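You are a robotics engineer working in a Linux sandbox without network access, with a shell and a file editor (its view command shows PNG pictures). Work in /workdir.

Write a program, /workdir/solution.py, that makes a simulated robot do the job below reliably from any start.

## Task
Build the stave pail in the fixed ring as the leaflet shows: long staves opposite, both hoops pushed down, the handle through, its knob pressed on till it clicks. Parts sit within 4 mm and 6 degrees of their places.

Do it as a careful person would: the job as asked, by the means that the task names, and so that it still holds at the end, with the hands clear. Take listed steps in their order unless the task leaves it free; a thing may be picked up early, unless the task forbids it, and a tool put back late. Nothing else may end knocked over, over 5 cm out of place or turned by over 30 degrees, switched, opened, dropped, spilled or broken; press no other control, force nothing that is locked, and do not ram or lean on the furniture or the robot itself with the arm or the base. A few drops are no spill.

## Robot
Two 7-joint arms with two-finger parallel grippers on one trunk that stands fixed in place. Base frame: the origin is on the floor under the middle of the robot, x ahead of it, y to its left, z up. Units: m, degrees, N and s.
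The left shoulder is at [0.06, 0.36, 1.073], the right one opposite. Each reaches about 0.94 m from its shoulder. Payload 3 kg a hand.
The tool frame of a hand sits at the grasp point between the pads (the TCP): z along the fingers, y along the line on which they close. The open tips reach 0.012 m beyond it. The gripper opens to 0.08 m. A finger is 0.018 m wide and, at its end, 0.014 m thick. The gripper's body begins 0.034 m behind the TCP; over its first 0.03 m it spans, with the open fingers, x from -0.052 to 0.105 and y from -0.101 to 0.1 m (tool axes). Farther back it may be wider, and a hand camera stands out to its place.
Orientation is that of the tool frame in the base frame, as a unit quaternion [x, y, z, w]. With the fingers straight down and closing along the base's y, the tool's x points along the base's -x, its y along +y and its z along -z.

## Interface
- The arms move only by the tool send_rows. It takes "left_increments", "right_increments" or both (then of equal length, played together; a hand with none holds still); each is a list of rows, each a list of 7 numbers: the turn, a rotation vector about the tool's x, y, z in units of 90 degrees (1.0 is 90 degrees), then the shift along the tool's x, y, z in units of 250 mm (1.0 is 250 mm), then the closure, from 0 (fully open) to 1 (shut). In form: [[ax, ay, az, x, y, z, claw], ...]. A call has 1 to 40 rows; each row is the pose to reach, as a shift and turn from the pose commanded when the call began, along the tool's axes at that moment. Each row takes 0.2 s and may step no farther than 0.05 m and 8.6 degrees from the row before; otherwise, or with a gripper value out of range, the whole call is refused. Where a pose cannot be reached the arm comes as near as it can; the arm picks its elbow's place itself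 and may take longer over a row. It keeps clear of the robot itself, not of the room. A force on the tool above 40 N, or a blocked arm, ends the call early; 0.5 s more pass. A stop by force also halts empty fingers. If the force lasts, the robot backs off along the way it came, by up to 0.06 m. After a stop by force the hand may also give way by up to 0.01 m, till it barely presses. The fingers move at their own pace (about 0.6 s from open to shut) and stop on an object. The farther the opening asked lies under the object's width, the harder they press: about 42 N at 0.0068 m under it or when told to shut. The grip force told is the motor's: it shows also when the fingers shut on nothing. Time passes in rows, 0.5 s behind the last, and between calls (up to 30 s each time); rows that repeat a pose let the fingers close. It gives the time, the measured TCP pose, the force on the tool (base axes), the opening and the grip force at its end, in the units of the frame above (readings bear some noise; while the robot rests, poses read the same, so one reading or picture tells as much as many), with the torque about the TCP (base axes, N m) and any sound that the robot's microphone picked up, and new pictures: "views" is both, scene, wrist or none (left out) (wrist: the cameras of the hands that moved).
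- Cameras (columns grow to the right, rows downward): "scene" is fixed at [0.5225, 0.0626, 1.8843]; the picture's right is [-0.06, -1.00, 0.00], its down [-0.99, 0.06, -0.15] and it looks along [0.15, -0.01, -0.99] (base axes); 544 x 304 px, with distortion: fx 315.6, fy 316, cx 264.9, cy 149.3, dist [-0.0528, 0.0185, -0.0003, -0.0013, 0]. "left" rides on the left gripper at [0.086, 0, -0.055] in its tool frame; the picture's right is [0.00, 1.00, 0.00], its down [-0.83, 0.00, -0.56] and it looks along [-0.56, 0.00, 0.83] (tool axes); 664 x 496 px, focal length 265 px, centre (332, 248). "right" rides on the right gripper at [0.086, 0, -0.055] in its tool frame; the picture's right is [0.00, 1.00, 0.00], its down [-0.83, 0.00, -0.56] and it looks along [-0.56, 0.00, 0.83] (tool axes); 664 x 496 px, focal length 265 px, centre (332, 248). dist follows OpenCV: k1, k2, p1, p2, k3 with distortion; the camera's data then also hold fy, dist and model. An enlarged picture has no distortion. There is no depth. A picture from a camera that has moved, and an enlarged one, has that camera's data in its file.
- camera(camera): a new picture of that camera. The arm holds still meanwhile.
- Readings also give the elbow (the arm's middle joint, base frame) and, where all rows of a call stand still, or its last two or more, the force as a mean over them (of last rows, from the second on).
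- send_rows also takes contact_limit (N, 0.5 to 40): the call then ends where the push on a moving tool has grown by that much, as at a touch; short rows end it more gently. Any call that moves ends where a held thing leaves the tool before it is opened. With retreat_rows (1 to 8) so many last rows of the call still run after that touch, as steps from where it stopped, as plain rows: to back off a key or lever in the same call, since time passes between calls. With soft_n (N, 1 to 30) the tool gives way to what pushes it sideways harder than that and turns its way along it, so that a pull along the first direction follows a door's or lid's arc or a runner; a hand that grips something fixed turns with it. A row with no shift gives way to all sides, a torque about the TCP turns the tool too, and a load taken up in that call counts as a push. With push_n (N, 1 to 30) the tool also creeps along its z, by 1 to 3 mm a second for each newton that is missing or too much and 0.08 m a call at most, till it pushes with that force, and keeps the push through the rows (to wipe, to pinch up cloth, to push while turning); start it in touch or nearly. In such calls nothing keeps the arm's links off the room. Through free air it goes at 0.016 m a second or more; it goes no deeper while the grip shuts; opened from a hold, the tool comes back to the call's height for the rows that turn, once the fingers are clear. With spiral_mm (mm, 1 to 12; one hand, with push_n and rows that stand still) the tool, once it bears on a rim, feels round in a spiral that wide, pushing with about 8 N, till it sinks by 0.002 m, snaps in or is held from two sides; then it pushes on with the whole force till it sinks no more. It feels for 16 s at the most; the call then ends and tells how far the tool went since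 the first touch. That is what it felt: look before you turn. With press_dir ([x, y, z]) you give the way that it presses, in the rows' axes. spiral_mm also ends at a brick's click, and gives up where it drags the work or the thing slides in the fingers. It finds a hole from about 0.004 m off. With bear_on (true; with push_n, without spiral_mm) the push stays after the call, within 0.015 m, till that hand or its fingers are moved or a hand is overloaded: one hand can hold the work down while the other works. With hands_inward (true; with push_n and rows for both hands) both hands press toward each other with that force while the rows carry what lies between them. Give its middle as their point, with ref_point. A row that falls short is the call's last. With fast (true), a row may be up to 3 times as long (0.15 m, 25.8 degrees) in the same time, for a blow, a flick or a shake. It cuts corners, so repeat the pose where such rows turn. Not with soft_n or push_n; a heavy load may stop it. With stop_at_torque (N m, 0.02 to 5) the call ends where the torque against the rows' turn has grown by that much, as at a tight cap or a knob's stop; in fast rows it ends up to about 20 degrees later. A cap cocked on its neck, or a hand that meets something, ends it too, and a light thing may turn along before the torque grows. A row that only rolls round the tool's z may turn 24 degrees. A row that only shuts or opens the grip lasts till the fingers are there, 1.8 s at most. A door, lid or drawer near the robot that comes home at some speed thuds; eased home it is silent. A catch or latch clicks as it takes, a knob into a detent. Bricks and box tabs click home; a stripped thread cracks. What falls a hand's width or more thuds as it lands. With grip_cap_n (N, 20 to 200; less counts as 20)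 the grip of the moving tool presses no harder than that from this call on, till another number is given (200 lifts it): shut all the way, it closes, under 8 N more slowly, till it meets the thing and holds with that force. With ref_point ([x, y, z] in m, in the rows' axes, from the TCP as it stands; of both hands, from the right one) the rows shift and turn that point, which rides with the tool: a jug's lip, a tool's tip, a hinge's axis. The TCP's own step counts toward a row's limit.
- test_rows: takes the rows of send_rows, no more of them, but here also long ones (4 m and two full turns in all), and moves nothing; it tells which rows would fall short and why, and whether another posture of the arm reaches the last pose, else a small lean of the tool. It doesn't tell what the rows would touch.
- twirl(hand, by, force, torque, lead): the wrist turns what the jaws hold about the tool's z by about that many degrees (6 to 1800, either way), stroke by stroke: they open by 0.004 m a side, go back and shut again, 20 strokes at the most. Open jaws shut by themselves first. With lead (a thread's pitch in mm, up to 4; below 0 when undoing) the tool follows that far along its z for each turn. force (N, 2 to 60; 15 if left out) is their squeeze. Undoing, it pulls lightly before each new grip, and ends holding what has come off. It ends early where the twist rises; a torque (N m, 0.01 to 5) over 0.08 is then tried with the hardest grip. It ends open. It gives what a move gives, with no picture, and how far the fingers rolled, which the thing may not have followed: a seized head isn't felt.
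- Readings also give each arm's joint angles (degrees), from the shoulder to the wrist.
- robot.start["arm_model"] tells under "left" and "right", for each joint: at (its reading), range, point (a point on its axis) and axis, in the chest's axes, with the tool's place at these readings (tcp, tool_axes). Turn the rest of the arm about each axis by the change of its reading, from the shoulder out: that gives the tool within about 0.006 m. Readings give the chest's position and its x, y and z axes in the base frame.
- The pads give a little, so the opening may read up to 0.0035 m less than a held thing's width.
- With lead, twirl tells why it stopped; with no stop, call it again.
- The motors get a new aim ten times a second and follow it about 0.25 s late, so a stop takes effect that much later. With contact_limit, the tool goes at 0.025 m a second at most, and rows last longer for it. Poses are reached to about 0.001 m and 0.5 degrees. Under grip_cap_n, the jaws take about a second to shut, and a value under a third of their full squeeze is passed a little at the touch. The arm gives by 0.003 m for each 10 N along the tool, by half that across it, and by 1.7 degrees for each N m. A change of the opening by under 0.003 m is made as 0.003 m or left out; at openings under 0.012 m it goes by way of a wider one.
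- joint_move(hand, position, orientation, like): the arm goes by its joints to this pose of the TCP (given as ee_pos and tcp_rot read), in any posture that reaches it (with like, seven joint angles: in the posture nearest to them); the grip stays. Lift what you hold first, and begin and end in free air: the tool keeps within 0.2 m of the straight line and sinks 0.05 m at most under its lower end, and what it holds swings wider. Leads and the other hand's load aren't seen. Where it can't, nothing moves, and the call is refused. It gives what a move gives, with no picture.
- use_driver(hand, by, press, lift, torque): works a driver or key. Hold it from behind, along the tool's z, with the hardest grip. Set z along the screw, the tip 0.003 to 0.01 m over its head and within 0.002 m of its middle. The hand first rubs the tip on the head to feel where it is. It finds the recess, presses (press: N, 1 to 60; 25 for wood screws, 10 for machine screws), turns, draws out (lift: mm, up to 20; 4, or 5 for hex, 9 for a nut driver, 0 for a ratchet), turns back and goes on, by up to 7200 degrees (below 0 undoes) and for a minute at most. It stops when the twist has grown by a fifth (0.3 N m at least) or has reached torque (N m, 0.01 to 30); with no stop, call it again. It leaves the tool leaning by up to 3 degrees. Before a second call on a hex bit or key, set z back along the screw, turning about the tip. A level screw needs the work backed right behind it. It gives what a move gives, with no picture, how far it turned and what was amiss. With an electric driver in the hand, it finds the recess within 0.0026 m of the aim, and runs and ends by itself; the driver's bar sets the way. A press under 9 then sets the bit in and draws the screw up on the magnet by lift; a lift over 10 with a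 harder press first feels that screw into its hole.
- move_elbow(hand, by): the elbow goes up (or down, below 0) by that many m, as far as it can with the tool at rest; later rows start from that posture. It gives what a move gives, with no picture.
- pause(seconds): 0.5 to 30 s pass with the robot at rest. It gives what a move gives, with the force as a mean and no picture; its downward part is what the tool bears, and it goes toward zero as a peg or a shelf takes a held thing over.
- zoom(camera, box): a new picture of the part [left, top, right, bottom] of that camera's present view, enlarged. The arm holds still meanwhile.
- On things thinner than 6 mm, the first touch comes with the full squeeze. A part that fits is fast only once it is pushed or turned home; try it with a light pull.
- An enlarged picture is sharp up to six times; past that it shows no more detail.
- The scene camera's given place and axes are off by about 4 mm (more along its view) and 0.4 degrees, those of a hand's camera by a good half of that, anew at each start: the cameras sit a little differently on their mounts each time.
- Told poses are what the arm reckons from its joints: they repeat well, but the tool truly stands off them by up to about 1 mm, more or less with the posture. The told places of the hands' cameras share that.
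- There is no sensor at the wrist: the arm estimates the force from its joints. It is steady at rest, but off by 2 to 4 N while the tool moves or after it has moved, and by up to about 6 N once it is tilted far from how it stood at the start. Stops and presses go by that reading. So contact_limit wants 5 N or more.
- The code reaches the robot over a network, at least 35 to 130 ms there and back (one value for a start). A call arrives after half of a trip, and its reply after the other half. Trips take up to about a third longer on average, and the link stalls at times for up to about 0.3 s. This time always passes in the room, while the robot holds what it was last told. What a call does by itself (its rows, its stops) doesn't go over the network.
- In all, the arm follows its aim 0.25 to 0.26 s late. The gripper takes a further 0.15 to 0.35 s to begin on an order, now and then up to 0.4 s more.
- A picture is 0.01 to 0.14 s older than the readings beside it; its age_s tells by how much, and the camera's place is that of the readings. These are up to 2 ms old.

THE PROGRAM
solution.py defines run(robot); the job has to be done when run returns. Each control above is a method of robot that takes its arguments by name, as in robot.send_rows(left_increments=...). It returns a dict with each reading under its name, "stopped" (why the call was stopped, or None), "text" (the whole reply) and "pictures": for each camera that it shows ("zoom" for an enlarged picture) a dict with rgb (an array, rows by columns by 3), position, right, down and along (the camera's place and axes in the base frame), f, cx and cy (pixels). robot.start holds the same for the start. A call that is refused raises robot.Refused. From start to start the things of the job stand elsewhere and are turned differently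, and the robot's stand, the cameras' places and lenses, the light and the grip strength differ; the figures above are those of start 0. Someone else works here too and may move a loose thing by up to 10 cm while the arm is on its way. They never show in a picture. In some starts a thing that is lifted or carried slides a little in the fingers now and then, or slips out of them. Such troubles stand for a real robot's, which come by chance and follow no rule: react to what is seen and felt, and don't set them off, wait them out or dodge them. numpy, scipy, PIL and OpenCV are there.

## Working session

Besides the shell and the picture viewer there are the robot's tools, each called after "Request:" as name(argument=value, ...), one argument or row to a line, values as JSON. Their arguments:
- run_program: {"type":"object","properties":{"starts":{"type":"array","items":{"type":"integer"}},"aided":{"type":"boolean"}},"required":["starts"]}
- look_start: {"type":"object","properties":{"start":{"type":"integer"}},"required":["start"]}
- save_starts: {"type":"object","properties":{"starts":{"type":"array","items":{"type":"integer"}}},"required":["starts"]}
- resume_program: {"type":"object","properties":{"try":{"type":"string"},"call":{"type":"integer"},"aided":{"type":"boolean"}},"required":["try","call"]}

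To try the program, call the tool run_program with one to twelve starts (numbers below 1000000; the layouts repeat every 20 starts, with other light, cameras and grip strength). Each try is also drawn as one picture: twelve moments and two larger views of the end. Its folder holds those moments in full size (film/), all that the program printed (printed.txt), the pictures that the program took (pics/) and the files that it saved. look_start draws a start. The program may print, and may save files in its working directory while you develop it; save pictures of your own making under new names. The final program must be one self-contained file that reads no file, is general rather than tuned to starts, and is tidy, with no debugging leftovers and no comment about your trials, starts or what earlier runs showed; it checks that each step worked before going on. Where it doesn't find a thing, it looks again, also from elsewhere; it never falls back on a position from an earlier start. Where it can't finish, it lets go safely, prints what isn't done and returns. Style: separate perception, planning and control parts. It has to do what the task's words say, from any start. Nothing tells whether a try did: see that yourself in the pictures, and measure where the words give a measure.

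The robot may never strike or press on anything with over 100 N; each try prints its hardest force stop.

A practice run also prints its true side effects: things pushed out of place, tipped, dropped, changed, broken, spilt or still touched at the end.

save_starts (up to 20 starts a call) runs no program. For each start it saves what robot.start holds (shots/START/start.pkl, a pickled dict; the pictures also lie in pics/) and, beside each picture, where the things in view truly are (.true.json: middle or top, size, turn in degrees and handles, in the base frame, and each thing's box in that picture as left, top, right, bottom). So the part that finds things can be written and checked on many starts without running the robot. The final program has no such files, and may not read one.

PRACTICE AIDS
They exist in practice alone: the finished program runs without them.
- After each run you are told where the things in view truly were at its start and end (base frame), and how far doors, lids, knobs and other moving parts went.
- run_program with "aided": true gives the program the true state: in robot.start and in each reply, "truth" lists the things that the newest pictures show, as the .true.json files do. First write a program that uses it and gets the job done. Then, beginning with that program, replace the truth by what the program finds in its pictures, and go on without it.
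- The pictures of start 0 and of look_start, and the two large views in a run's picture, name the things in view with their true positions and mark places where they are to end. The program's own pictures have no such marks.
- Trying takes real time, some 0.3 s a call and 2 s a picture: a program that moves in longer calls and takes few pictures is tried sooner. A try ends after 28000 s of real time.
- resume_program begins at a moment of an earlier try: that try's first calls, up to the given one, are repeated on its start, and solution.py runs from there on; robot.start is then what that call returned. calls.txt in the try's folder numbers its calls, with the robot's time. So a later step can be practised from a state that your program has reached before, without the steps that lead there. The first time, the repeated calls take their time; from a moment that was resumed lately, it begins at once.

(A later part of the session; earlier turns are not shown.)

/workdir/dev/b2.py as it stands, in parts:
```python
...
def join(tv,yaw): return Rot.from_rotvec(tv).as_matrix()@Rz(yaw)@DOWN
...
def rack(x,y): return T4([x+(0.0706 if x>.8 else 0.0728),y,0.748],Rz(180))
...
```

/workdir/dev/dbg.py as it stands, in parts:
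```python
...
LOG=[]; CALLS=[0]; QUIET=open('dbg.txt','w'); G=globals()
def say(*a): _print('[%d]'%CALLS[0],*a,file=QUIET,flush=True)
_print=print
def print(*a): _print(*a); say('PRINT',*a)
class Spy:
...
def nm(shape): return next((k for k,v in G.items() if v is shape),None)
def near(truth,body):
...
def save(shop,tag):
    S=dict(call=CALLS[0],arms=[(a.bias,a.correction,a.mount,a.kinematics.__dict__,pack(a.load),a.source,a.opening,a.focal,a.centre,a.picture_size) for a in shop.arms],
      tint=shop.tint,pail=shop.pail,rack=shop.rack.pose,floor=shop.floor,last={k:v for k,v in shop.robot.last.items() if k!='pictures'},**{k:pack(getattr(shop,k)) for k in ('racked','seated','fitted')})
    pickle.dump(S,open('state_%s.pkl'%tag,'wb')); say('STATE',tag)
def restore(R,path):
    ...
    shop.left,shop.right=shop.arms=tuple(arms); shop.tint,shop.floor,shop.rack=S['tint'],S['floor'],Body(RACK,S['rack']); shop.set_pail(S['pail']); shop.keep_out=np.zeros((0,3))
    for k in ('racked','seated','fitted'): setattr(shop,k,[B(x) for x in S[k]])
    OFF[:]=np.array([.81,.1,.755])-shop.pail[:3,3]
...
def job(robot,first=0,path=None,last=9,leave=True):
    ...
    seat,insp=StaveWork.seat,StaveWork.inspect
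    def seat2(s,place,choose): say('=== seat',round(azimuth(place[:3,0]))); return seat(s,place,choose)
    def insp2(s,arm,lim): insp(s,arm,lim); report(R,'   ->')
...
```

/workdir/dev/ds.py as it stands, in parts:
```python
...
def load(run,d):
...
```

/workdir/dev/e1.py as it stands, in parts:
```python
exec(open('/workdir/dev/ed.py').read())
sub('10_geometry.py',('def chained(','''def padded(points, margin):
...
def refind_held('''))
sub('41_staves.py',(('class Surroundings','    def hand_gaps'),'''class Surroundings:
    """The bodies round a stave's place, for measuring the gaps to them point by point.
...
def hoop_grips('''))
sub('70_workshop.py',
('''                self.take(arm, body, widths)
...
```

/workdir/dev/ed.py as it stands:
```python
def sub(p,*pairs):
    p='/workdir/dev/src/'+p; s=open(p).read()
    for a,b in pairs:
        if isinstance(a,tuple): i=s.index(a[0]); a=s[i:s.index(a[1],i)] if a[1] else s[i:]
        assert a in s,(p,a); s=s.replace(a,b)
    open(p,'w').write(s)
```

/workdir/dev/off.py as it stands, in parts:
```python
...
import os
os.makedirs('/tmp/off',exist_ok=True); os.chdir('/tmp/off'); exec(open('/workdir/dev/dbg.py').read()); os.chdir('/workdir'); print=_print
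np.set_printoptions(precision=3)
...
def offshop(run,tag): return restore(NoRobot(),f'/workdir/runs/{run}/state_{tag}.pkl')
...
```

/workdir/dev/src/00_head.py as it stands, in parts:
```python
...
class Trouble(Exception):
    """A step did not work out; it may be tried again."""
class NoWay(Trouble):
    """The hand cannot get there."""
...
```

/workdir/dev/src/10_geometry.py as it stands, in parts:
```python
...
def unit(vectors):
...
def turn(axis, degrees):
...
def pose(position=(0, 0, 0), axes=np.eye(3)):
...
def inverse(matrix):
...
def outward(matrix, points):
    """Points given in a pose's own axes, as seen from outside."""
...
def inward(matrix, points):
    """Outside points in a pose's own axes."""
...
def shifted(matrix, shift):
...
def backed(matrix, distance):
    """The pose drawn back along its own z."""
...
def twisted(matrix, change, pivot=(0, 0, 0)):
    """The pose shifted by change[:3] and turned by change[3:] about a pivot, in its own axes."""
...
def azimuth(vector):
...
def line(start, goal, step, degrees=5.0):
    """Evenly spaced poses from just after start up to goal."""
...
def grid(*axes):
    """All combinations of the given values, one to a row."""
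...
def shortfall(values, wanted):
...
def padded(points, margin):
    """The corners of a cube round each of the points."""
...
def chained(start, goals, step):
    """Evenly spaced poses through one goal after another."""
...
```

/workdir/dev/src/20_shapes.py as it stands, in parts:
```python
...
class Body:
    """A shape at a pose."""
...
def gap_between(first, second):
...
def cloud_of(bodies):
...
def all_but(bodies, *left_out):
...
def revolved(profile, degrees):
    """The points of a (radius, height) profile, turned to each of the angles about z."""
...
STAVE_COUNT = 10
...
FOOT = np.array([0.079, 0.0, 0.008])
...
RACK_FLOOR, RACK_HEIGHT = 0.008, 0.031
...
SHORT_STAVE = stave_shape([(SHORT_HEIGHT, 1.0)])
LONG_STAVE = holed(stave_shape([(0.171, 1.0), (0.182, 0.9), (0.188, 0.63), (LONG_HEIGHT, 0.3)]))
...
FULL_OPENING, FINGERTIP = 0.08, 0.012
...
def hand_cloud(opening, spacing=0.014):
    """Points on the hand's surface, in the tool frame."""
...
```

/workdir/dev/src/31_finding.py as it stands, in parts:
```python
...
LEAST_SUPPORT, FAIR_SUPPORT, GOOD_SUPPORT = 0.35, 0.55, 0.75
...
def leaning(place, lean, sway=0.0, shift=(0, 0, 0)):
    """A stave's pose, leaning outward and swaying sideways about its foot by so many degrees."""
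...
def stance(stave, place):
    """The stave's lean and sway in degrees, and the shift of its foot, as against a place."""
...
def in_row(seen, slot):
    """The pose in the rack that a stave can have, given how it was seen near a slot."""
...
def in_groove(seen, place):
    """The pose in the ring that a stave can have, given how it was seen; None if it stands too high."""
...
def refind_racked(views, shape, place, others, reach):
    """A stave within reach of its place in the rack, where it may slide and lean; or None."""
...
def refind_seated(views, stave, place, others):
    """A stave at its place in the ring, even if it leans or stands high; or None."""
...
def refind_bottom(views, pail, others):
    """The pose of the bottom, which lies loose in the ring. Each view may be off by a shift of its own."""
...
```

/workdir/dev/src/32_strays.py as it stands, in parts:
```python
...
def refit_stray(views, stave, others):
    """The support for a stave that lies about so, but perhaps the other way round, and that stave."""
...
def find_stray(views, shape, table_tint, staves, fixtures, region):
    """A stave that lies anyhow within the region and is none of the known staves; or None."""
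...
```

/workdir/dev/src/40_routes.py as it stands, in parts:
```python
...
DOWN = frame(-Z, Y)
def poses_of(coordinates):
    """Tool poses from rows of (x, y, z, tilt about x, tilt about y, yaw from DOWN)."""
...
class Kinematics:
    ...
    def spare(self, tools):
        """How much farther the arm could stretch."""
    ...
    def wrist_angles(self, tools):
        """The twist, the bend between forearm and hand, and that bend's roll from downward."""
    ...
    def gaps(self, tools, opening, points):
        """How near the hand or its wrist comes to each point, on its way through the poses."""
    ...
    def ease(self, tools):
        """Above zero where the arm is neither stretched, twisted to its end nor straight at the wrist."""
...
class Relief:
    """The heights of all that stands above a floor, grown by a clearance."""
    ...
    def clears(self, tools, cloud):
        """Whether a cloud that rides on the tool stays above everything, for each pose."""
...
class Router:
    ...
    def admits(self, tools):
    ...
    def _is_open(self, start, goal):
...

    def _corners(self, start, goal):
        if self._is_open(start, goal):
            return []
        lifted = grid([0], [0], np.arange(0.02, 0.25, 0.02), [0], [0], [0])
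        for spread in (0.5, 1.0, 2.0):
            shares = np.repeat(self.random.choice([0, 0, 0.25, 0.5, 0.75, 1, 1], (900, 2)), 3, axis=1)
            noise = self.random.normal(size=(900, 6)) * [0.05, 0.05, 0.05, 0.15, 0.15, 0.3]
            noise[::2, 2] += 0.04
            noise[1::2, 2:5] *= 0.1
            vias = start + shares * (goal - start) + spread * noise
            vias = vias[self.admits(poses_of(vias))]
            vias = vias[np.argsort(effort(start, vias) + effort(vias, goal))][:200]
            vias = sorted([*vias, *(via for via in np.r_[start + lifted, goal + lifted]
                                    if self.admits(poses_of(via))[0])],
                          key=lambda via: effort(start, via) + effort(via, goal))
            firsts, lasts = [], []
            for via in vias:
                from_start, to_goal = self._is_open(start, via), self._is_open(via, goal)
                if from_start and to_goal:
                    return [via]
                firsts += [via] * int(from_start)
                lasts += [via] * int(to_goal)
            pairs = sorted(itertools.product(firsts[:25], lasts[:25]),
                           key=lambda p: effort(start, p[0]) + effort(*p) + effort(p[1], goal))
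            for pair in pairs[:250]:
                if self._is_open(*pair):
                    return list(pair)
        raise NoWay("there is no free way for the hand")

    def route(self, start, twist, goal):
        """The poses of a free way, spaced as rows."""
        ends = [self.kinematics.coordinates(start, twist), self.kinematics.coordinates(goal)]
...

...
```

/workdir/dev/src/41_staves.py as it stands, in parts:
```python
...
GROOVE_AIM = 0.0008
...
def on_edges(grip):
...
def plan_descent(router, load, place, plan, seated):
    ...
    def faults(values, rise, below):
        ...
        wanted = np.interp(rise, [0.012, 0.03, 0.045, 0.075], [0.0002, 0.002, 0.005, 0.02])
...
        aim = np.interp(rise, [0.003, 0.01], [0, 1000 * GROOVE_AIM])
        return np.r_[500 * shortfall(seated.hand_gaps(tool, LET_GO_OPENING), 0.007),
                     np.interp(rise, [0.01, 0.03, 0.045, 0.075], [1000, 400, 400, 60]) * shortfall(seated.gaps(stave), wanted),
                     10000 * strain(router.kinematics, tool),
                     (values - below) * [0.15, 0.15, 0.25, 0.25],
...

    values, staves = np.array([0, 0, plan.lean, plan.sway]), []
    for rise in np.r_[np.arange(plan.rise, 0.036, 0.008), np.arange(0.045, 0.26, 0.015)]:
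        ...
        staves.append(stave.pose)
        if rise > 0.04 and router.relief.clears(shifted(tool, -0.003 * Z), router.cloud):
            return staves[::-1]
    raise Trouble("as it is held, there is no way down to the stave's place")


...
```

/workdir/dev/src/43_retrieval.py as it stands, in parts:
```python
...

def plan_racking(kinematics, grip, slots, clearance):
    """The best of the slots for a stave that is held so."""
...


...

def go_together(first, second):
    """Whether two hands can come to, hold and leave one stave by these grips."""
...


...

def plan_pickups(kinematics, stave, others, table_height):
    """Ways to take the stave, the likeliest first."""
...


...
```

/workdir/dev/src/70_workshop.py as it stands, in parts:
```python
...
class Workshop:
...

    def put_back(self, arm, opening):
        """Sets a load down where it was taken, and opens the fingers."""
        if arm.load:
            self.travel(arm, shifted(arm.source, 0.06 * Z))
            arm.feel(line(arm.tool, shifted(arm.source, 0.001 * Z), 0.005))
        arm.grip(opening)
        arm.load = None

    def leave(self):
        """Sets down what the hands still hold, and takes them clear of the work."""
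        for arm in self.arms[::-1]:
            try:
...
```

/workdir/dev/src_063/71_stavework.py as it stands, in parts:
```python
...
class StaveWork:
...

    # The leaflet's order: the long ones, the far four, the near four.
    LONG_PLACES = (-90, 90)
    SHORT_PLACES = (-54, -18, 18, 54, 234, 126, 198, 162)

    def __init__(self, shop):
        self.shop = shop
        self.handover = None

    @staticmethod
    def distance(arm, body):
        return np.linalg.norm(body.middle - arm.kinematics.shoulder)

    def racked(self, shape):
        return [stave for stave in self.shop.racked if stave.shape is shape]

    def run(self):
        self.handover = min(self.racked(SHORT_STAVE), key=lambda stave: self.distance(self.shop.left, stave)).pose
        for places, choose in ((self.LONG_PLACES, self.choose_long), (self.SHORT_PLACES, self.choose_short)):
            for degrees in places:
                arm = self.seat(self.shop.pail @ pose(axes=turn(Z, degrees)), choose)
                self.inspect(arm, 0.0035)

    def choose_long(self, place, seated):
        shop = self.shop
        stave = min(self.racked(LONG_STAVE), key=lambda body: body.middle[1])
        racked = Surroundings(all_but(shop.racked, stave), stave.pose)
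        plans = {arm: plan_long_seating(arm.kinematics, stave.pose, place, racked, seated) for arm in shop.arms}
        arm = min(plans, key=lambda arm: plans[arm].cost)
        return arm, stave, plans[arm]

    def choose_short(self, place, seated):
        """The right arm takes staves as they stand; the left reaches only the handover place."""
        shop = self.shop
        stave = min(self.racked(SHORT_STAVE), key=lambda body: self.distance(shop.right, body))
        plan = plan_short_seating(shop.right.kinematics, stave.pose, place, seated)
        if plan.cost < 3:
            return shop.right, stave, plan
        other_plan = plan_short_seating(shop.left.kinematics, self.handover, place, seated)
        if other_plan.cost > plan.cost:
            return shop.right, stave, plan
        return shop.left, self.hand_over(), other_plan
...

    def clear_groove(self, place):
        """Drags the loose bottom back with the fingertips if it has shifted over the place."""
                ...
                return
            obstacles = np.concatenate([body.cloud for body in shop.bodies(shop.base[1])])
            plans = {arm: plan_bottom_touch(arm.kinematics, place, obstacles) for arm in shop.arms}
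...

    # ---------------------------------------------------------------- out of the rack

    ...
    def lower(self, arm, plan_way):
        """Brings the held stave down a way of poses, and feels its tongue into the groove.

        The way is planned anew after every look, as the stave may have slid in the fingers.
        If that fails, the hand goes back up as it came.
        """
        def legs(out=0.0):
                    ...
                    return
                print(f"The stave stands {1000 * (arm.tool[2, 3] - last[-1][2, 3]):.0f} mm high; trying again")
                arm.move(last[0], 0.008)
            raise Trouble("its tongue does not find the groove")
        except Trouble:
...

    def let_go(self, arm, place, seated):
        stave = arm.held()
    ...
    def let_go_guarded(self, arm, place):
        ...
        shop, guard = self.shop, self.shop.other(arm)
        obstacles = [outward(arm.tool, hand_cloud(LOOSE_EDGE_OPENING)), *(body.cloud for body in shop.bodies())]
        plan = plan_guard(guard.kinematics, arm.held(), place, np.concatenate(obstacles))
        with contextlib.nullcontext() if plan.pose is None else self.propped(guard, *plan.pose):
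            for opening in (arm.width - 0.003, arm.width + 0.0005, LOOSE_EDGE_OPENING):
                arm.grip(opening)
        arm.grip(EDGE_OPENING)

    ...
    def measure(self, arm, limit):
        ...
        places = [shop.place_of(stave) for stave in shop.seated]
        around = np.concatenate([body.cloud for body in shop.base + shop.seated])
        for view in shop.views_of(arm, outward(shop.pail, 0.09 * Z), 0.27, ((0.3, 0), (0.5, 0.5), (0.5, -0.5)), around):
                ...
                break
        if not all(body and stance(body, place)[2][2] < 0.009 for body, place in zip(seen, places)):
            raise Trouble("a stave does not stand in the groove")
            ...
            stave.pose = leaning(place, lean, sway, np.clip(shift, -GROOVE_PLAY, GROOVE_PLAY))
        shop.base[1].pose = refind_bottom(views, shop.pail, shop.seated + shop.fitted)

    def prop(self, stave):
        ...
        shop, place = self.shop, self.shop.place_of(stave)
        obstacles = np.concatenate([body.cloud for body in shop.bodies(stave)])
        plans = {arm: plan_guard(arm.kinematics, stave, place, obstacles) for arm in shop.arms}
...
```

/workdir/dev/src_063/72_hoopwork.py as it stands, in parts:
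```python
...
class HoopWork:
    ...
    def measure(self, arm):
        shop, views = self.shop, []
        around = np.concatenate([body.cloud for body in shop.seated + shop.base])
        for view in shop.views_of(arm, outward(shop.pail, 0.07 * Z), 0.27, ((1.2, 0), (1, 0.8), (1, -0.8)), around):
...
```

```bash
cd /workdir; cat > /tmp/e.py <<'E'
exec(open('/workdir/dev/ed.py').read())
sub('43_retrieval.py',
(('def plan_racking','def go_together'),''),
(('def plan_pickups',None),'''class Racking:
    """Plans how a stave of some shape gets into one of the slots, past the bodies on the table."""

    EXCHANGE_COST = 0.02

    def __init__(self, shape, slots, bodies, table_height):
        self.shape, self.slots, self.floor = shape, np.reshape(slots, (-1, 4, 4)), table_height + RACK_HEIGHT
        self.clearance = Clearance(bodies, table_height)
        self.relief = Relief(self.floor, self.clearance.cloud)

    def way_down(self, kinematics, grip):
        """The best way for a stave that is held so, as its poses from free air down into a slot."""
        options = []
        for slot in self.slots[within_reach(kinematics, self.slots @ grip)]:
            staves = np.array([leaning(slot, 0, 0, (0.0005, 0, rise)) for rise in (0.002, *np.arange(0.04, 0.2, 0.02))])
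            cloud = np.concatenate([self.shape.cloud, outward(grip, hand_cloud(opening_for(grip)))])
            free = self.relief.clears(staves, cloud) & (np.arange(len(staves)) > 1)
            staves = staves[:free.argmax() + 1]
            tools = staves @ grip
            if free.any() and within_reach(kinematics, tools).all():
                gap = self.clearance.of_hand(kinematics, tools, opening_for(grip))
                if gap > 0.002:
                    options.append(Option(shortfall(gap, 0.008) + shortfall(kinematics.spare(tools).min(), 0.008)
                                          + 0.001 * (len(tools) - 3), staves[::-1]))
        return cheapest(options)

    def pickups(self, kinematics, stave):
        """Ways to take the stave as it lies, the likeliest first."""
        picks = [Pickup(grip.cost + 3e-4 * abs(roll) + 0.02 * np.linalg.norm(grip.pose[:3, 3] - self.shape.middle),
                        twisted(stave.pose @ grip.pose, np.r_[0, 0, 0, math.radians(roll), 0, 0], FINGERTIP * Z),
                        grip.pose, opening_for(grip.pose) + 3e-4 * abs(roll))
                 for grip in all_grips(self.shape)
                 for roll in ((0, -12, 12) if on_edges(grip.pose) else (0, -12, 12, -25, 25, -40, 40))]
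        tools = np.array([(pick.tool, shifted(pick.tool, 0.1 * Z)) for pick in picks])
        picks = list(itertools.compress(picks, within_reach(kinematics, tools, 0.5).all(axis=1)
                                        & (kinematics.ease(tools) > 0).all(axis=1)))
        with_stave = Clearance([stave, *self.clearance.bodies], self.clearance.table_height)

        def likelihood(pick):
            return pick.cost + self.EXCHANGE_COST * (not within_reach(kinematics, self.slots @ pick.grip).any())

        for pick in sorted(picks, key=likelihood):
            if (with_stave.of_points(finger_corners(pick.tool, pick.opening)).min() > 0.0005
                    and self.clearance.of_hand(kinematics, [pick.tool], round(np.mean(widths_for(pick.grip)), 3)) > 0):
                for pick.way in (-pick.tool[:3, 2], Z):
                    way_in = [shifted(pick.tool, distance * pick.way) for distance in (0, 0.01, 0.025, 0.05, 0.09)]
                    if with_stave.of_hand(kinematics, way_in, pick.opening) > 0.0005:
                        yield pick
                        break

    def best_pickup(self, arms, stave, spot, random):
        """The arm and the pickup that lead best to a slot, if need be by way of the other hand; or None."""
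        options = []
        for kinematics in arms:
            for pick in itertools.islice(self.pickups(kinematics, stave), 40):
                onward = self.way_down(kinematics, pick.grip).cost
                options.append((pick.cost + min(onward, self.EXCHANGE_COST) + random.uniform(0, 0.002),
                                onward < math.inf, kinematics, pick))
        for _, direct, kinematics, pick in sorted(options, key=lambda option: option[0]):
            if direct or self.exchange(kinematics, *all_but(arms, kinematics), pick.grip, spot):
                return kinematics, pick
        return None

    @functools.cache
    def good_grips(self, kinematics):
        """The firm grips by which the arm gets a stave into a slot, the best first."""
        grips = [Option(grip.cost + self.way_down(kinematics, grip.pose).cost
                        + 0.02 * (2 * self.shape.middle[2] - grip.pose[2, 3]), grip.pose)
                 for grip in all_grips(self.shape) if grip.cost == 0]
        return [grip.pose for grip in sorted(grips, key=lambda grip: grip.cost) if grip.cost < math.inf]

    def exchange(self, giver, taker, grip, spot):
        """The taker's grip and the stave's pose over the spot, for passing it from hand to hand; or None."""
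        fitting = (other for other in self.good_grips(taker) if go_together(grip, other))
        for other in itertools.islice(fitting, 6):
            stave = self._meeting((giver, taker), (grip, other), spot)
            if stave is not None:
                return other, stave
        return None

    def _meeting(self, arms, grips, spot):
        random, count = np.random.default_rng(0), 30000
        staves = np.tile(np.eye(4), (count, 1, 1))
        staves[:, :3, :3] = Rotation.from_quat(random.normal(size=(count, 4))).as_matrix()
        offsets = random.uniform((-0.03, -0.05, 0.08), (0.03, 0.05, 0.25), (count, 3))
        staves[:, :3, 3] = spot + offsets - staves[:, :3, :3] @ self.shape.middle
        costs = offsets[:, 2].copy()
        for kinematics, grip in zip(arms, grips):
            for tools in (staves @ grip, staves @ backed(grip, 0.08)):
                from_own_side = -tools[:, 1, 2] * np.sign(kinematics.shoulder[1])
                costs += (shortfall(kinematics.ease(tools), 0.7) + 0.1 * shortfall(from_own_side, 0.6)
                          + np.where(within_reach(kinematics, tools, 0.2), 0, math.inf))
        hands = [outward(grip, hand_cloud(opening_for(grip))) for grip in grips]
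        staves = staves[np.argsort(costs)[:min(500, np.sum(costs < 0.7))]]
        for stave in staves[self.relief.clears(staves, np.concatenate([self.shape.cloud, *hands]))][:30]:
            reliefs = (Relief(self.floor, np.concatenate([self.clearance.cloud, outward(stave, hand),
                                                          outward(stave, self.shape.cloud)])) for hand in hands[::-1])
            if all(relief.clears(stave @ backed(grip, 0.08), hand_cloud(opening_for(grip)))
                   for relief, grip in zip(reliefs, grips)):
                return stave
        return None


'''))
E
python3 /tmp/e.py
git -C /workdir status >/dev/null 2>&1; mv dev/src/73_handlework.py dev/src/74_handlework.py; mv dev/src/72_hoopwork.py dev/src/73_hoopwork.py; mv dev/src/71_stavework.py dev/src/72_stavework.py
cat > dev/src/71_stock.py <<'E'
# ======================================================================================
# The job: the rack, and staves that have fallen
# ======================================================================================

def lower_stave(shop, arm, plan_way, watchers=()):
    """Brings the held stave down a way of poses, and feels its tongue into the groove.

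    The way is planned anew after every look, as the stave may have slid in the fingers.
    If that fails, the hand goes back up as it came.
    """
    def legs(out=0.0):
        shop.check_load(arm, watchers)
        way = plan_way()
        low = max(k for k, stave in enumerate(way) if stave[2, 3] > way[-1][2, 3] + 0.028)
        tools = [arm.holding(shifted(stave, out * way[-1][:3, 0])) for stave in way]
        return tools[:low + 1], tools[low:]

    shop.travel(arm, arm.holding(plan_way()[0]))
    upper, _ = legs()
    arm.follow(chained(arm.tool, upper, 0.015))
    try:
        for out in (0, 0.0015, -0.0015, 0.003, -0.003):
            _, last = legs(out)
            arm.settle(last[0])
            arm.feel(chained(arm.tool, last[1:], 0.004))
            if arm.tool[2, 3] < last[-1][2, 3] + 0.0025:
                return
            print(f"The stave stands {1000 * (arm.tool[2, 3] - last[-1][2, 3]):.0f} mm high; trying again")
            arm.move(last[0], 0.008)
        raise Trouble("its tongue does not find the groove")
    except Trouble:
        arm.follow(chained(arm.tool, upper[::-1], 0.015))
        raise


def ease_open(arm):
    """Opens the fingers in steps, so that a stave that barely stands gets no kick."""
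    for opening in (arm.width - 0.003, arm.width + 0.0005, arm.width + 0.009):
        arm.grip(opening)


class Stock:
    """Keeps track of the staves, takes them out of the rack and brings fallen ones back into it."""

    def __init__(self, shop, places):
        self.shop, self.places = shop, places
        self.random = np.random.default_rng(0)

    @property
    def in_order(self):
        return len(self.shop.racked) + len(self.shop.seated) == STAVE_COUNT

    def foremost(self, shape):
        """The racked staves of that shape which have a free run along their row toward the ring."""
        def blocks(other, stave):
            way = (other.middle - stave.middle) @ stave.pose[:3, :3]
            return abs(way[0]) < 0.03 and way[1] * inward(stave.pose, self.shop.pail[:3, 3])[1] > 0

        racked = self.shop.racked
        return [stave for stave in racked
                if stave.shape is shape and not any(blocks(other, stave) for other in all_but(racked, stave))]

    def free_slots(self, shape, *left_out):
        staves = all_but(self.shop.racked + self.shop.strays, *left_out)
        return [slot.pose for slot in self.shop.slots
                if slot.shape is shape and all(gap_between(slot, stave) > 0.006 for stave in staves)]

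    def racking(self, shape, slots=None, *left_out):
        slots = self.free_slots(shape, *left_out) if slots is None else slots
        return Racking(shape, slots, self.shop.bodies(*left_out), self.shop.table_height)

    # ---------------------------------------------------------------- out of the rack and into it

    def pick(self, arm, stave, grip):
        shop, opening = self.shop, opening_for(grip)
        way = Z if on_edges(grip) else -(stave.pose @ grip)[:3, 2]
        shop.park(shop.other(arm))
        shop.travel(arm, shop.hover_over(arm, stave.pose @ grip, opening, way), opening)
        seen = refind_racked([arm.look(stave.cloud)], stave.shape, stave.pose, shop.bodies(stave), 0.012)
        if not seen or abs(stance(seen, stave.pose)[0]) > 3:
            raise Trouble("a stave no longer stands as it stood")
        stave.pose = in_row(seen, stave.pose)
        shop.close_in(arm, stave.pose @ grip, way)
        with self.left_out(stave):
            shop.take(arm, stave, widths_for(grip))

    @contextlib.contextmanager
    def left_out(self, stave):
        """Strikes a stave off the table's lists while it is taken; if that fails, it is taken to be still there."""
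        shop = self.shop
        lists = shop.racked, shop.strays
        shop.racked, shop.strays = (all_but(staves, stave) for staves in lists)
        try:
            yield
        except Trouble:
            shop.racked, shop.strays = lists
            raise

    def put_in_rack(self, arm, slots=None, watchers=()):
        """Stands the held stave in the best of the slots; in any free one, if none are given."""
        shape = arm.load.shape
        racking = self.racking(shape, slots)

        def plan_way():
            way = racking.way_down(arm.kinematics, inverse(arm.load.pose)).pose
            if way is None:
                raise Trouble("as it is held, no slot can be reached")
            racking.slots = shifted(way[-1], -0.002 * Z - 0.0005 * way[-1][:3, 0])[None]
            return way

        lower_stave(self.shop, arm, plan_way, watchers)
        ease_open(arm)
        arm.grip(opening_for(inverse(arm.load.pose)))
        arm.load = None
        self.shop.racked.append(Body(shape, racking.slots[0]))
        self.shop.get_clear(arm)

    def set_down(self, arm):
        """Empties a hand after a mishap."""
        if arm.load:
            with contextlib.suppress(Trouble):
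                self.put_in_rack(arm)
        self.shop.put_back(arm, EDGE_OPENING if arm.opening > FACE_OPENING or arm.width > FACE_OPENING
                           else FACE_OPENING)

    # ---------------------------------------------------------------- after a mishap

    def tidy_up(self):
        """Looks the staves over, and brings those that can be got at back into the rack."""
        for attempt in itertools.count():
            for arm in self.shop.arms:
                self.set_down(arm)
            self.review()
            try:
                if attempt == ATTEMPTS or not any(self.retrieve(stave) for stave in self.shop.strays):
                    return
            except Trouble as trouble:
                print(f"Retrieving a stave: {trouble}")

    def overviews(self):
        """Views of the rack and the ring from several sides, a little different each time."""
        shop, views = self.shop, []
        for arm in shop.arms:
            shop.park(arm)
        (x, y, _), (far_x, far_y, _) = self.region()
        shop.keep_out = grid(np.arange(x, far_x, 0.01), np.arange(y, far_y, 0.01), [shop.table_height + 0.21])
        try:
            for target, leans in ((shop.rack.middle, ((0.3, -0.5), (0.1, 0), (0.6, 0), (0.3, 0.5))),
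                                  (shop.pail[:3, 3], ((0.3, -0.5), (0.1, 0), (0.4, 0.5)))):
                views += shop.views_of(shop.right, target + 0.03 * Z, 0.33,
                                       leans + self.random.uniform(-0.12, 0.12, np.shape(leans)))
        finally:
            shop.keep_out = np.zeros((0, 3))
        return views

    def region(self):
        """The lowest and the highest corner of the space in which the middle of a fallen stave may lie."""
        cloud = cloud_of([self.shop.rack, *self.shop.base])
        return np.array([cloud.min(axis=0) + (-0.08, -0.2, 0.003), cloud.max(axis=0) + (0.07, 0.15, 0.09)])

    def review(self):
        """Finds out afresh which staves stand in the ring, which in the rack, and where the others lie."""
        shop, views = self.shop, self.overviews()
        fixtures, believed = [shop.rack, *shop.base], shop.racked + shop.seated + shop.strays
        seen = []
        for home in self.places + shop.slots:
            others = fixtures + [stave for stave in believed if np.linalg.norm(stave.middle - home.middle) > 0.04]
            in_ring = home in self.places
            stave = (refind_seated(views, home, home.pose, others) if in_ring
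                     else refind_racked(views, home.shape, home.pose, others, 0.04))
            if stave and (share := support(views, stave, others)) > FAIR_SUPPORT:
                seen.append((share, in_ring, Body(home.shape, (in_groove if in_ring else in_row)(stave, home.pose))))
        shop.racked, shop.seated, shop.strays = [], [], []
        for _, in_ring, stave in sorted(seen, key=lambda item: -item[0]):
            if stave.pose is not None and self.missing(stave.shape) and all(
                    np.linalg.norm(stave.middle - other.middle) > 0.03 for other in shop.racked + shop.seated):
                (shop.seated if in_ring else shop.racked).append(stave)
        for shape in (LONG_STAVE, SHORT_STAVE):
            while self.missing(shape) and (stray := find_stray(
                    views, shape, shop.tint, shop.racked + shop.seated + shop.strays, fixtures, self.region())):
                shop.strays.append(stray)
        shop.base[1].pose = refind_bottom(views[-3:], shop.pail, shop.seated + shop.strays)

    def missing(self, shape):
        shop = self.shop
        return (sum(place.shape is shape for place in self.places)
                - sum(stave.shape is shape for stave in shop.racked + shop.seated + shop.strays))

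    def plan_pickup(self, stave):
        shop = self.shop
        plan = self.racking(stave.shape, None, stave).best_pickup(
            [arm.kinematics for arm in shop.arms], stave, self.meeting_spot(), self.random)
        return plan and (next(arm for arm in shop.arms if arm.kinematics is plan[0]), plan[1])

    def meeting_spot(self):
        """The place on the table over which the hands meet: between the rack and the ring."""
        shop = self.shop
        return np.r_[((shop.rack.middle + shop.pail[:3, 3]) / 2 - 0.09 * X + 0.05 * Y)[:2], shop.table_height]

    def retrieve(self, stave):
        """Brings a fallen stave into the rack, if there is a way to; tells whether there was."""
        shop = self.shop
        looker = min(shop.arms, key=lambda arm: np.linalg.norm(stave.middle - arm.kinematics.shoulder))
        shop.park(shop.other(looker))
        views = list(shop.views_of(looker, stave.middle, 0.22, ((0.2, -0.5), (0.2, 0.5), (0.7, 0)),
                                   padded(stave.cloud, 0.015)))
        share, seen = refit_stray(views, stave, shop.bodies(stave))
        stave.pose = seen.pose
        plan = share > FAIR_SUPPORT and self.plan_pickup(stave)
        if not plan:
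            return False
        print("A stave has fallen; picking it up")
        arm, pick = plan
        shop.park(shop.other(arm))
        shop.travel(arm, shop.hover_over(arm, pick.tool, pick.opening, pick.way), pick.opening)
        shop.close_in(arm, pick.tool, pick.way)
        with self.left_out(stave):
            shop.take(arm, Body(stave.shape, pick.tool @ inverse(pick.grip)), widths_for(pick.grip))
        shop.get_clear(arm)
        shop.check_load(arm, self.watch(arm))
        if self.racking(stave.shape).way_down(arm.kinematics, inverse(arm.load.pose)).pose is None:
            arm = self.exchange(arm)
        shop.park(shop.other(arm))
        self.put_in_rack(arm)
        return True

    def watch(self, arm):
        """Has the other hand look at the load, if it can. Returns the hands that do."""
        watcher, middle = self.shop.other(arm), arm.held().middle
        with contextlib.suppress(NoWay):
            self.shop.view(watcher, middle, unit((watcher.kinematics.shoulder - middle) * [1, 1, 0]) + 0.6 * Z, 0.28, 0)
            return [watcher]
        return []

    def exchange(self, giver):
        """Passes the load to the other hand, and returns that hand."""
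        shop, shape, taker = self.shop, giver.load.shape, self.shop.other(giver)
        plan = self.racking(shape).exchange(giver.kinematics, taker.kinematics, inverse(giver.load.pose),
                                            self.meeting_spot())
        if not plan:
            raise Trouble("as it is held, the other hand cannot take it")
        grip, meeting = plan
        opening = opening_for(grip)
        shop.park(taker)
        shop.travel(giver, giver.holding(meeting))
        shop.travel(taker, shop.hover_over(taker, meeting @ grip, opening), opening)
        shop.check_load(giver, [taker])
        goal = giver.held().pose @ grip
        shop.close_in(taker, goal, -goal[:3, 2])
        taker.grip(0.0)
        if not widths_for(grip)[0] < taker.width < widths_for(grip)[1]:
            taker.grip(opening)
            shop.park(taker)
            raise Trouble("the other hand did not get hold of it")
        taker.load, taker.source = Body(shape, inverse(grip)), None
        given, giver.load = inverse(giver.load.pose), None
        giver.grip(opening_for(given))
        giver.move(backed(giver.tool, 0.08))
        return taker


E
cat > /tmp/e.py <<'E'
exec(open('/workdir/dev/ed.py').read())
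sub('72_stavework.py',
(('    # The leaflet','    def clear_groove'),'''    # The leaflet's order: the long ones, the far four, the near four.
    LONG_PLACES = (90, -90)
    SHORT_PLACES = (-54, -18, 18, 54, 234, 126, 198, 162)
    MISHAPS, HANDOVER_COST = 15, 8.0

    def __init__(self, shop):
        self.shop = shop
        self.stock = None

    def run(self):
        shop = self.shop
        self.stock = Stock(shop, [Body(shape, shop.pail @ pose(axes=turn(Z, degrees)))
                                  for shape, places in ((LONG_STAVE, self.LONG_PLACES), (SHORT_STAVE, self.SHORT_PLACES))
                                  for degrees in places])
        mishaps, in_order = 0, True
        while not in_order or len(shop.seated) < STAVE_COUNT:
            try:
                if not in_order:
                    self.stock.tidy_up()
                if len(shop.seated) < STAVE_COUNT:
                    self.seat(self.next_place())
                else:
                    self.inspect(shop.right, 0.0035)
                in_order = self.stock.in_order
            except Trouble as trouble:
                mishaps, in_order = mishaps + 1, False
                if mishaps == self.MISHAPS:
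                    raise
                print(f"Standing the staves: {trouble}; looking them over")

    def next_place(self):
        """The first empty place for which there is a stave in the rack, and which no fallen stave blocks."""
        shop = self.shop
        for place in self.stock.places:
            if (all(np.linalg.norm(stave.middle - place.middle) > 0.03 for stave in shop.seated)
                    and self.stock.foremost(place.shape)
                    and all(gap_between(place, stray) > 0.003 for stray in shop.strays)):
                return place
        raise Trouble("a stave is lost or lies where no hand can take it")

    def plan(self, arm, stave, source, place, seated):
        if stave.shape is LONG_STAVE:
            plan = plan_long_seating(arm.kinematics, source, place, cloud_of(self.shop.bodies(stave)))
        else:
            plan = plan_short_seating(arm.kinematics, source, place, seated)
        way_out = [shifted(source, rise * Z) @ plan.grip for rise in (0, 0.03)]
        if self.shop.strays and arm.kinematics.gaps(way_out, opening_for(plan.grip),
                                                    cloud_of(self.shop.strays)).min() < 0.004:
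            plan.cost += 500
        return plan

    def choose(self, place, seated):
        """The arm, the stave and the plan for a place.

        The left arm reaches little of the rack, so the right one may first have to move a stave nearer.
        """
        shop, stock = self.shop, self.stock
        for _ in range(2):
            staves = stock.foremost(place.shape)
            plan, arm, stave = min(((self.plan(arm, stave, stave.pose, place.pose, seated), arm, stave)
                                    for arm in shop.arms for stave in staves), key=lambda option: option[0].cost)
            nearest = min(staves, key=lambda stave: np.linalg.norm(stave.middle[:2]))
            slot = min(stock.free_slots(place.shape, nearest), default=nearest.pose,
                       key=lambda slot: np.linalg.norm(slot[:3, 3] - shop.left.kinematics.shoulder))
            if self.plan(shop.left, nearest, slot, place.pose, seated).cost + self.HANDOVER_COST >= plan.cost:
                break
            self.hand_over(nearest, slot)
        if plan.cost == math.inf:
            raise Trouble("no hand gets a stave to its place")
        return arm, stave, plan

    def hand_over(self, stave, slot):
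        arm = self.shop.right
        grip = (face_grip(1, depth=0.016) if stave.shape is SHORT_STAVE
                else plan_long_seating(arm.kinematics, stave.pose, slot, cloud_of(self.shop.bodies(stave))).grip)
        self.stock.pick(arm, stave, grip)
        self.stock.put_in_rack(arm, [slot])

    def seat(self, place):
        shop = self.shop
        self.clear_groove(place.pose)
        seated = Surroundings(shop.seated, place.pose)
        arm, stave, plan = self.choose(place, seated)
        self.stock.pick(arm, stave, plan.grip)
        lower_stave(shop, arm, lambda: plan_descent(shop.router(arm), arm.load, place.pose, plan, seated))
        self.let_go(arm, place.pose, seated)
        shop.seated.append(Body(place.shape, place.pose))
        self.inspect(arm, 0.0035)

'''),
(('    # ---------------------------------------------------------------- out of the rack','    def let_go('),'''    # ---------------------------------------------------------------- letting go

'''),
("""            for opening in (arm.width - 0.003, arm.width + 0.0005, LOOSE_EDGE_OPENING):
                arm.grip(opening)
""","            ease_open(arm)\n"),
("obstacles = np.concatenate([body.cloud for body in shop.bodies(shop.base[1])])","obstacles = cloud_of(shop.bodies(shop.base[1]))"),
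("obstacles = np.concatenate([body.cloud for body in shop.bodies(stave)])","obstacles = cloud_of(shop.bodies(stave))"),
("around = np.concatenate([body.cloud for body in shop.base + shop.seated])","around = cloud_of(shop.base + shop.seated)"),
("[outward(arm.tool, hand_cloud(LOOSE_EDGE_OPENING)), *(body.cloud for body in shop.bodies())]","[outward(arm.tool, hand_cloud(LOOSE_EDGE_OPENING)), cloud_of(shop.bodies())]"),
(("        if not all(body and stance","        shop.base[1].pose = refind_bottom"),'''        poses = [body and in_groove(body, place) for body, place in zip(seen, places)]
        if any(matrix is None for matrix in poses):
            raise Trouble("a stave does not stand in the groove")
        for stave, matrix in zip(shop.seated, poses):
            stave.pose = matrix
'''),
)
sub('73_hoopwork.py',("np.concatenate([body.cloud for body in shop.seated + shop.base])","cloud_of(shop.seated + shop.base)"))
sub('70_workshop.py',
(("    def put_back","    def leave"),'''    def put_back(self, arm, opening):
        """Sets a load down where it was taken, or else on what lies below it, and opens the fingers."""
        if arm.load and arm.source is None:
            arm.feel(line(arm.tool, shifted(arm.tool, (self.table_height - arm.held().cloud[:, 2].min()) * Z), 0.005))
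        elif arm.load:
            self.travel(arm, shifted(arm.source, 0.06 * Z))
            arm.feel(line(arm.tool, shifted(arm.source, 0.001 * Z), 0.005))
        arm.grip(opening)
        arm.load = None

'''))
E
python3 /tmp/e.py
python3 - <<'E'
s=open('/workdir/dev/dbg.py').read()
s=s.replace("('racked','seated','fitted')","('racked','seated','fitted','strays','slots')").replace("for x in S[k]])","for x in S.get(k,S['racked'] if k=='slots' else [])])")
s=s.replace("def seat2(s,place,choose): say('=== seat',round(azimuth(place[:3,0]))); return seat(s,place,choose)","""def seat2(s,place): say('=== seat',round(azimuth(place.pose[:3,0]))); save(shop,'s%d'%len(shop.seated)); return seat(s,place)
    rev,pp,ex=Stock.review,Stock.plan_pickup,Racking.exchange
    def rev2(s):
        n=len(LOG); MUTE[0]=True; t=_time.time()
        try: rev(s)
        finally: MUTE[0]=False
        T=[x for v in LOG[n]['views'] for x in v.get('truth') or []]; del LOG[n+1:]
        say('REVIEW racked',len(shop.racked),'seated',len(shop.seated),'strays',['%s %s %s'%(nm(b.shape)[0],b.middle*1e3,near(T,b)) for b in shop.strays],'missing',s.missing(LONG_STAVE),s.missing(SHORT_STAVE),round(_time.time()-t)); save(shop,'r%d'%CALLS[0])
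    def pp2(s,b):
        t=_time.time(); r=pp(s,b); say('PICKUP',b.middle*1e3,'out',b.pose[:3,0]*10,'up',b.pose[:3,2]*10,r and (r[0].name,round(r[1].cost*1e3,1),'edge' if on_edges(r[1].grip) else 'face',r[1].grip[:3,3]*1e3,r[1].tool[:3,2]*10,r[1].opening),round(_time.time()-t)); save(shop,'p%d'%CALLS[0]); return r
    Stock.review,Stock.plan_pickup=rev2,pp2""")
s=s.replace("def say(*a): _print(","MUTE=[False]\ndef say(*a):\n    if not MUTE[0] or a[0] in('PRINT','    STOP'): _print(")
open('/workdir/dev/dbg.py','w').write(s)
E
cat dev/src/[0-8]*.py > /tmp/s.py; python3 -m pyflakes /tmp/s.py
cat > dev/t10.py <<'E'
exec(open('/workdir/dev/off.py').read())
shop=offshop('061_start48','0'); W=StaveWork(shop)
def pick(s,arm,stave,grip):
    for a in shop.arms: a.tool=pose(PARKING*[1,np.sign(a.kinematics.shoulder[1]),1],DOWN); a.load=None
    shop.racked.remove(stave); arm.tool=shifted(stave.pose@grip,.06*Z); arm.load=Body(stave.shape,inverse(grip)); arm.opening=0; arm.width=.01 if stave.shape is SHORT_STAVE else .043
def carry(arm,way):
    r=shop.router(arm); up=0
    while not r.relief.clears(shifted(arm.tool,.003*Z),r.cloud): arm.tool=shifted(arm.tool,.01*Z); up+=10
    route=[arm.tool]+r.route(arm.tool,arm.kinematics.wrist_angles(arm.tool)[0],arm.holding(way[0]))
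    feet=np.array([outward(t@arm.load.pose,FOOT) for t in route])*1e3-[0,0,748]
    print(round(azimuth(way[-1][:3,0])),arm.name[0],'up',up,len(route),' '.join('%.0f,%.0f,%.0f'%tuple(f) for f in feet[np.linspace(0,len(feet)-1,5).astype(int)]),'max',round(feet[:,2].max()),'|',' '.join('%.0f/%.0f(%.0f,%.0f,%.0f)'%(*stance(Body(0,w),way[-1])[:2],*stance(Body(0,w),way[-1])[2]*1e3) for w in way[:-4:2]))
def lower_stave(shop,arm,plan_way,w=()): carry(arm,plan_way())
def ease_open(a): pass
Arm.grip=lambda s,o:None; Stock.pick=pick; Workshop.get_clear=lambda s,a:None
def lg(s,arm,*a): arm.load=None
StaveWork.let_go=lg; StaveWork.inspect=lambda *a:None; StaveWork.clear_groove=lambda *a:None
t=time.time(); W.run(); print(time.time()-t)
E
python3 dev/t10.py
```

```text
90 l up 0 22 846,-97,68 811,-13,70 797,65,71 799,130,67 809,180,60 max 72 | 0/-0(1,0,43)
-90 r up 0 20 846,-263,68 833,-215,69 837,-149,71 845,-67,68 809,21,60 max 71 | 0/-0(1,-0,43)
-54 l up 0 22 643,-97,68 662,-17,74 721,40,78 810,83,82 873,51,90 max 90 | -2/1(6,20,67) 2/4(2,11,36)
-18 l up 0 25 643,-180,68 668,-63,65 696,56,63 808,91,80 895,91,90 max 90 | -1/-1(15,14,66) -0/-1(7,2,36)
18 l up 0 31 710,-97,68 734,8,71 921,178,164 932,174,151 885,144,105 max 181 | 1/-2(22,12,83) 1/-1(14,7,53)
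-179 r up 0 6 643,-263,68 642,-230,68 642,-197,68 642,-164,68 642,-97,68 max 68 | 
Standing the staves: there is no free way for the hand; looking them over
-179 l up 0 2 643,-97,68 643,-97,68 643,-97,68 643,-97,68 642,-97,68 max 68 | 
python3.13: No module named pyflakes
Traceback (most recent call last):
  File "/workdir/dev/t10.py", line 17, in <module>
    t=time.time(); W.run(); print(time.time()-t)
                   ~~~~~^^
  File "<string>", line 2468, in run
  File "<string>", line 2314, in tidy_up
  File "<string>", line 2344, in review
  File "<string>", line 2325, in overviews
  File "<string>", line 2009, in park
  File "<string>", line 1977, in travel
  File "<string>", line 1862, in follow
  File "<string>", line 1837, in _send
AttributeError: 'NoRobot' object has no attribute 'send_rows'
```

```bash
cd /workdir; cat > /tmp/e.py <<'E'
exec(open('/workdir/dev/ed.py').read())
sub('41_staves.py',
("""        aim = np.interp(rise, [0.003, 0.01], [0, 1000 * GROOVE_AIM])
""","""        aim = np.interp(rise, [0.003, 0.01], [0, 1000 * GROOVE_AIM])
        too_far = shortfall(-(stave.pose[0, 3] - place[0, 3] + (stave.pose - place)[0, :3] @ FOOT), 0)
"""),
("(values[:2] - [aim, 0]) * held_back, 0.05 * values[2:]]","(values[:2] - [aim, 0]) * held_back, 0.05 * values[2:],\n                     np.interp(rise, [0.03, 0.06], [0, 600]) * too_far]"),
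("shortfall(-(stave.pose[0, 3] - place[0, 3] + (stave.pose - place)[0, :3] @ FOOT), 0)","max((outward(stave.pose, FOOT) - outward(place, FOOT))[0], 0)"),
)
E
python3 /tmp/e.py; python3 dev/t10.py 2>&1 | head -14
```

```text
90 l up 0 22 846,-97,68 811,-13,70 797,65,71 799,130,67 809,180,60 max 72 | 0/-0(1,0,43)
-90 r up 0 20 846,-263,68 833,-215,69 837,-149,71 845,-67,68 809,21,60 max 71 | 0/0(1,-0,43)
-54 l up 0 21 643,-97,68 646,-32,68 724,39,81 812,91,92 854,71,90 max 93 | 3/3(-21,16,70) 2/4(-2,9,37)
-18 l up 0 28 643,-180,68 709,8,75 786,108,82 837,101,86 885,98,90 max 90 | 1/-2(4,18,68) 0/-1(5,3,36)
18 l up 0 31 710,-97,68 733,8,71 920,178,165 931,174,151 884,144,105 max 181 | 1/-1(21,12,83) 1/-1(14,7,53)
-179 r up 0 6 643,-263,68 642,-230,68 642,-197,68 642,-164,68 642,-97,68 max 68 | 
Standing the staves: there is no free way for the hand; looking them over
-179 l up 0 2 643,-97,68 643,-97,68 643,-97,68 643,-97,68 642,-97,68 max 68 | 
Traceback (most recent call last):
  File "/workdir/dev/t10.py", line 17, in <module>
    t=time.time(); W.run(); print(time.time()-t)
                   ~~~~~^^
  File "<string>", line 2470, in run
  File "<string>", line 2316, in tidy_up
```

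```bash
cd /workdir; cat > /tmp/e.py <<'E'
exec(open('/workdir/dev/ed.py').read())
sub('40_routes.py',
(("    def _corners","    def route("),'''    def _corners(self, start, goal):
        """Up to two coordinates to go by, so that all legs are open."""
        def length(vias):
            return sum(map(effort, (start, *vias), (*vias, goal)))

        if self._is_open(start, goal):
            return ()
        straight = np.r_[np.arange(0.02, 0.25, 0.02)[:, None] * Z,
                         revolved([(0.04, 0), (0.08, 0), (0.08, 0.015)], range(0, 360, 15))] @ np.eye(3, 6)
        for spread in (0.5, 1.0, 2.0):
            shares = np.repeat(self.random.choice([0, 0, 0.25, 0.5, 0.75, 1, 1], (900, 2)), 3, axis=1)
            noise = self.random.normal(size=(900, 6)) * [0.05, 0.05, 0.05, 0.15, 0.15, 0.3]
            noise[::2, 2] += 0.04
            noise[1::2, 2:5] *= 0.1
            vias = start + shares * (goal - start) + spread * noise
            vias = sorted(vias[self.admits(poses_of(vias))], key=lambda via: length([via]))[:200]
            beside = np.r_[start + straight, goal + straight]
            firsts, lasts, single = [], [], []
            for via in sorted([*vias, *beside[self.admits(poses_of(beside))]], key=lambda via: length([via])):
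                from_start, to_goal = self._is_open(start, via), self._is_open(via, goal)
                firsts += [via] * int(from_start)
                lasts += [via] * int(to_goal)
                if from_start and to_goal:
                    single = [(via,)]
                    break
            for corners in sorted([*single, *itertools.product(firsts[:40], lasts[:25])], key=length)[:300] + single:
                if len(corners) == 1 or self._is_open(*corners):
                    return corners
        raise NoWay("there is no free way for the hand")

'''))
E
python3 /tmp/e.py; sed -i 's/^def carry(arm,way):/def carry(arm,way):\n    print("   ",len(way),"top",[round(x) for x in (*stance(Body(0,way[0]),way[-1])[:2],*stance(Body(0,way[0]),way[-1])[2]*1e3)],"ease %.1f"%arm.kinematics.ease(arm.holding(way[0])),end=" ")/' dev/t10.py;  python3 dev/t10.py 2>&1 | head -14
```

```text
    6 top [0, 0, 1, 0, 43] ease 2.5 90 l up 0 22 846,-97,68 811,-13,70 797,65,71 799,130,67 809,180,60 max 72 | 0/-0(1,0,43)
    6 top [0, 0, 1, 0, 43] ease 2.3 -90 r up 0 20 846,-263,68 833,-215,69 837,-149,71 845,-67,68 809,21,60 max 71 | 0/0(1,-0,43)
    7 top [3, 3, -21, 16, 70] ease 2.2 -54 l up 0 22 643,-97,68 677,-38,75 718,16,80 768,58,86 854,71,90 max 90 | 3/3(-21,16,70) 2/4(-2,9,37)
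    7 top [1, -2, 4, 18, 68] ease 1.5 -18 l up 0 24 643,-180,68 678,-55,72 737,50,84 804,115,91 885,98,90 max 92 | 1/-2(4,18,68) 0/-1(5,3,36)
    8 top [1, -1, 21, 12, 83] ease 1.5 Standing the staves: there is no free way for the hand; looking them over
    3 top [0, 0, 0, 0, 58] ease 1.8 -179 l up 0 3 710,-97,68 710,-97,68 676,-97,68 676,-97,68 642,-97,68 max 68 | 
Traceback (most recent call last):
  File "/workdir/dev/t10.py", line 18, in <module>
    t=time.time(); W.run(); print(time.time()-t)
                   ~~~~~^^
  File "<string>", line 2471, in run
  File "<string>", line 2317, in tidy_up
  File "<string>", line 2347, in review
  File "<string>", line 2328, in overviews
```

```bash
cd /workdir; cat > /tmp/e.py <<'E'
exec(open('/workdir/dev/ed.py').read())
sub('41_staves.py',
("""        if rise > 0.04 and router.relief.clears(shifted(tool, -0.003 * Z), router.cloud):
            return staves[::-1]
""","""        for way in exits if rise > 0.04 else ():
            run_out = np.array([shifted(stave.pose, distance * way) for distance in np.arange(0, 0.061, 0.005)])
            if (router.relief.clears(run_out @ grip, router.cloud - 0.003 * tool[2, :3]).all()
                    and router.kinematics.spare(run_out @ grip).min() > 0.002):
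                return [run_out[-1], *staves[::-1]]
"""),
("""    values, staves = np.array""","""    exits = [turn(Z, degrees) @ -X for degrees in (0, -20, 20, -40, 40, -60, 60, -80, 80)]
    values, staves = np.array"""),
("""        too_far = max((outward(stave.pose, FOOT) - outward(place, FOOT))[0], 0)
""",""),
(""", 0.05 * values[2:],
                     np.interp(rise, [0.03, 0.06], [0, 600]) * too_far]""",""", 0.05 * values[2:]]"""),
("held_back = np.interp(rise, [0.016, 0.03], [20, 0.03])","held_back = np.interp(rise, [0.016, 0.03], [20, 0.03])"),
("(values[:2] - [aim, 0]) * held_back,","(values[:2] - [aim, 0]) * held_back, 0.6 * (rise > 0.04) * max(values[0] * place[0, 0], 0),\n                    "),
)
E
python3 /tmp/e.py; sed -i 's/for w in way\[:-4:2\]/for w in way[1:-4:2]/' dev/t10.py;  python3 dev/t10.py 2>&1 | head -14
```

```text
    7 top [0, 0, 1, 60, 43] ease 2.3 90 l up 0 22 846,-97,68 811,-25,70 779,57,71 761,125,67 749,180,60 max 71 | 0/-0(1,0,43)
    7 top [0, 0, 1, -60, 43] ease 1.7 -90 r up 0 20 846,-263,68 835,-198,67 840,-109,65 800,-47,62 749,21,60 max 68 | 0/-0(1,-0,43)
    8 top [-2, 1, -48, 46, 74] ease 1.6 -54 l up 0 19 643,-97,68 692,-16,75 759,79,84 801,92,86 863,110,90 max 90 | -2/1(6,20,66) 2/4(2,11,36)
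    10 top [-1, -1, -13, 68, 103] ease 1.9 -18 l up 0 25 643,-180,68 670,-76,98 710,22,122 803,83,121 880,154,120 max 123 | -1/-1(15,15,96) -0/-2(10,16,67) -0/-1(5,3,36)
    11 top [2, -1, 30, 71, 116] ease 2.3 18 l up 0 26 710,-97,68 733,81,107 752,250,150 814,226,145 868,203,135 max 150 | 2/-1(21,12,114) 2/-1(16,14,84) 2/-1(10,8,54)
    3 top [0, 0, 0, 0, 58] ease 1.7 -179 r up 0 6 643,-263,68 642,-230,68 642,-197,68 642,-164,68 642,-97,68 max 68 | 
    13 top [14, -13, 45, 21, 140] ease 2.4 54 l up 0 22 643,-97,68 680,30,93 739,149,124 795,202,146 863,211,165 max 165 | 14/-13(3,-22,141) 15/-13(9,-20,111) 13/-11(13,-18,81) 8/-6(15,-9,51)
    9 top [0, 1, 40, -65, 74] ease 2.0 -126 r up 0 10 710,-180,68 704,-130,73 698,-80,78 692,-31,82 685,41,90 max 90 | 0/1(4,-17,72) 0/1(1,-3,42)
    9 top [0, -1, 40, 65, 74] ease 0.7 126 r up 0 43 710,-263,68 737,-151,85 725,1,107 685,99,102 685,160,90 max 108 | -0/-1(4,16,72) 0/-1(1,3,42)
    9 top [1, 1, 60, -36, 75] ease 2.1 -162 r up 0 7 778,-97,68 759,-66,72 720,-4,79 701,27,83 662,90,90 max 90 | 1/1(3,-17,72) 0/2(0,-4,42)
    9 top [4, 0, 81, 18, 73] ease 1.4 162 r up 0 10 778,-180,68 750,-111,73 722,-41,78 693,28,83 651,132,90 max 90 | 4/0(23,-0,72) 4/0(11,-0,42)
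46.70408630371094
```

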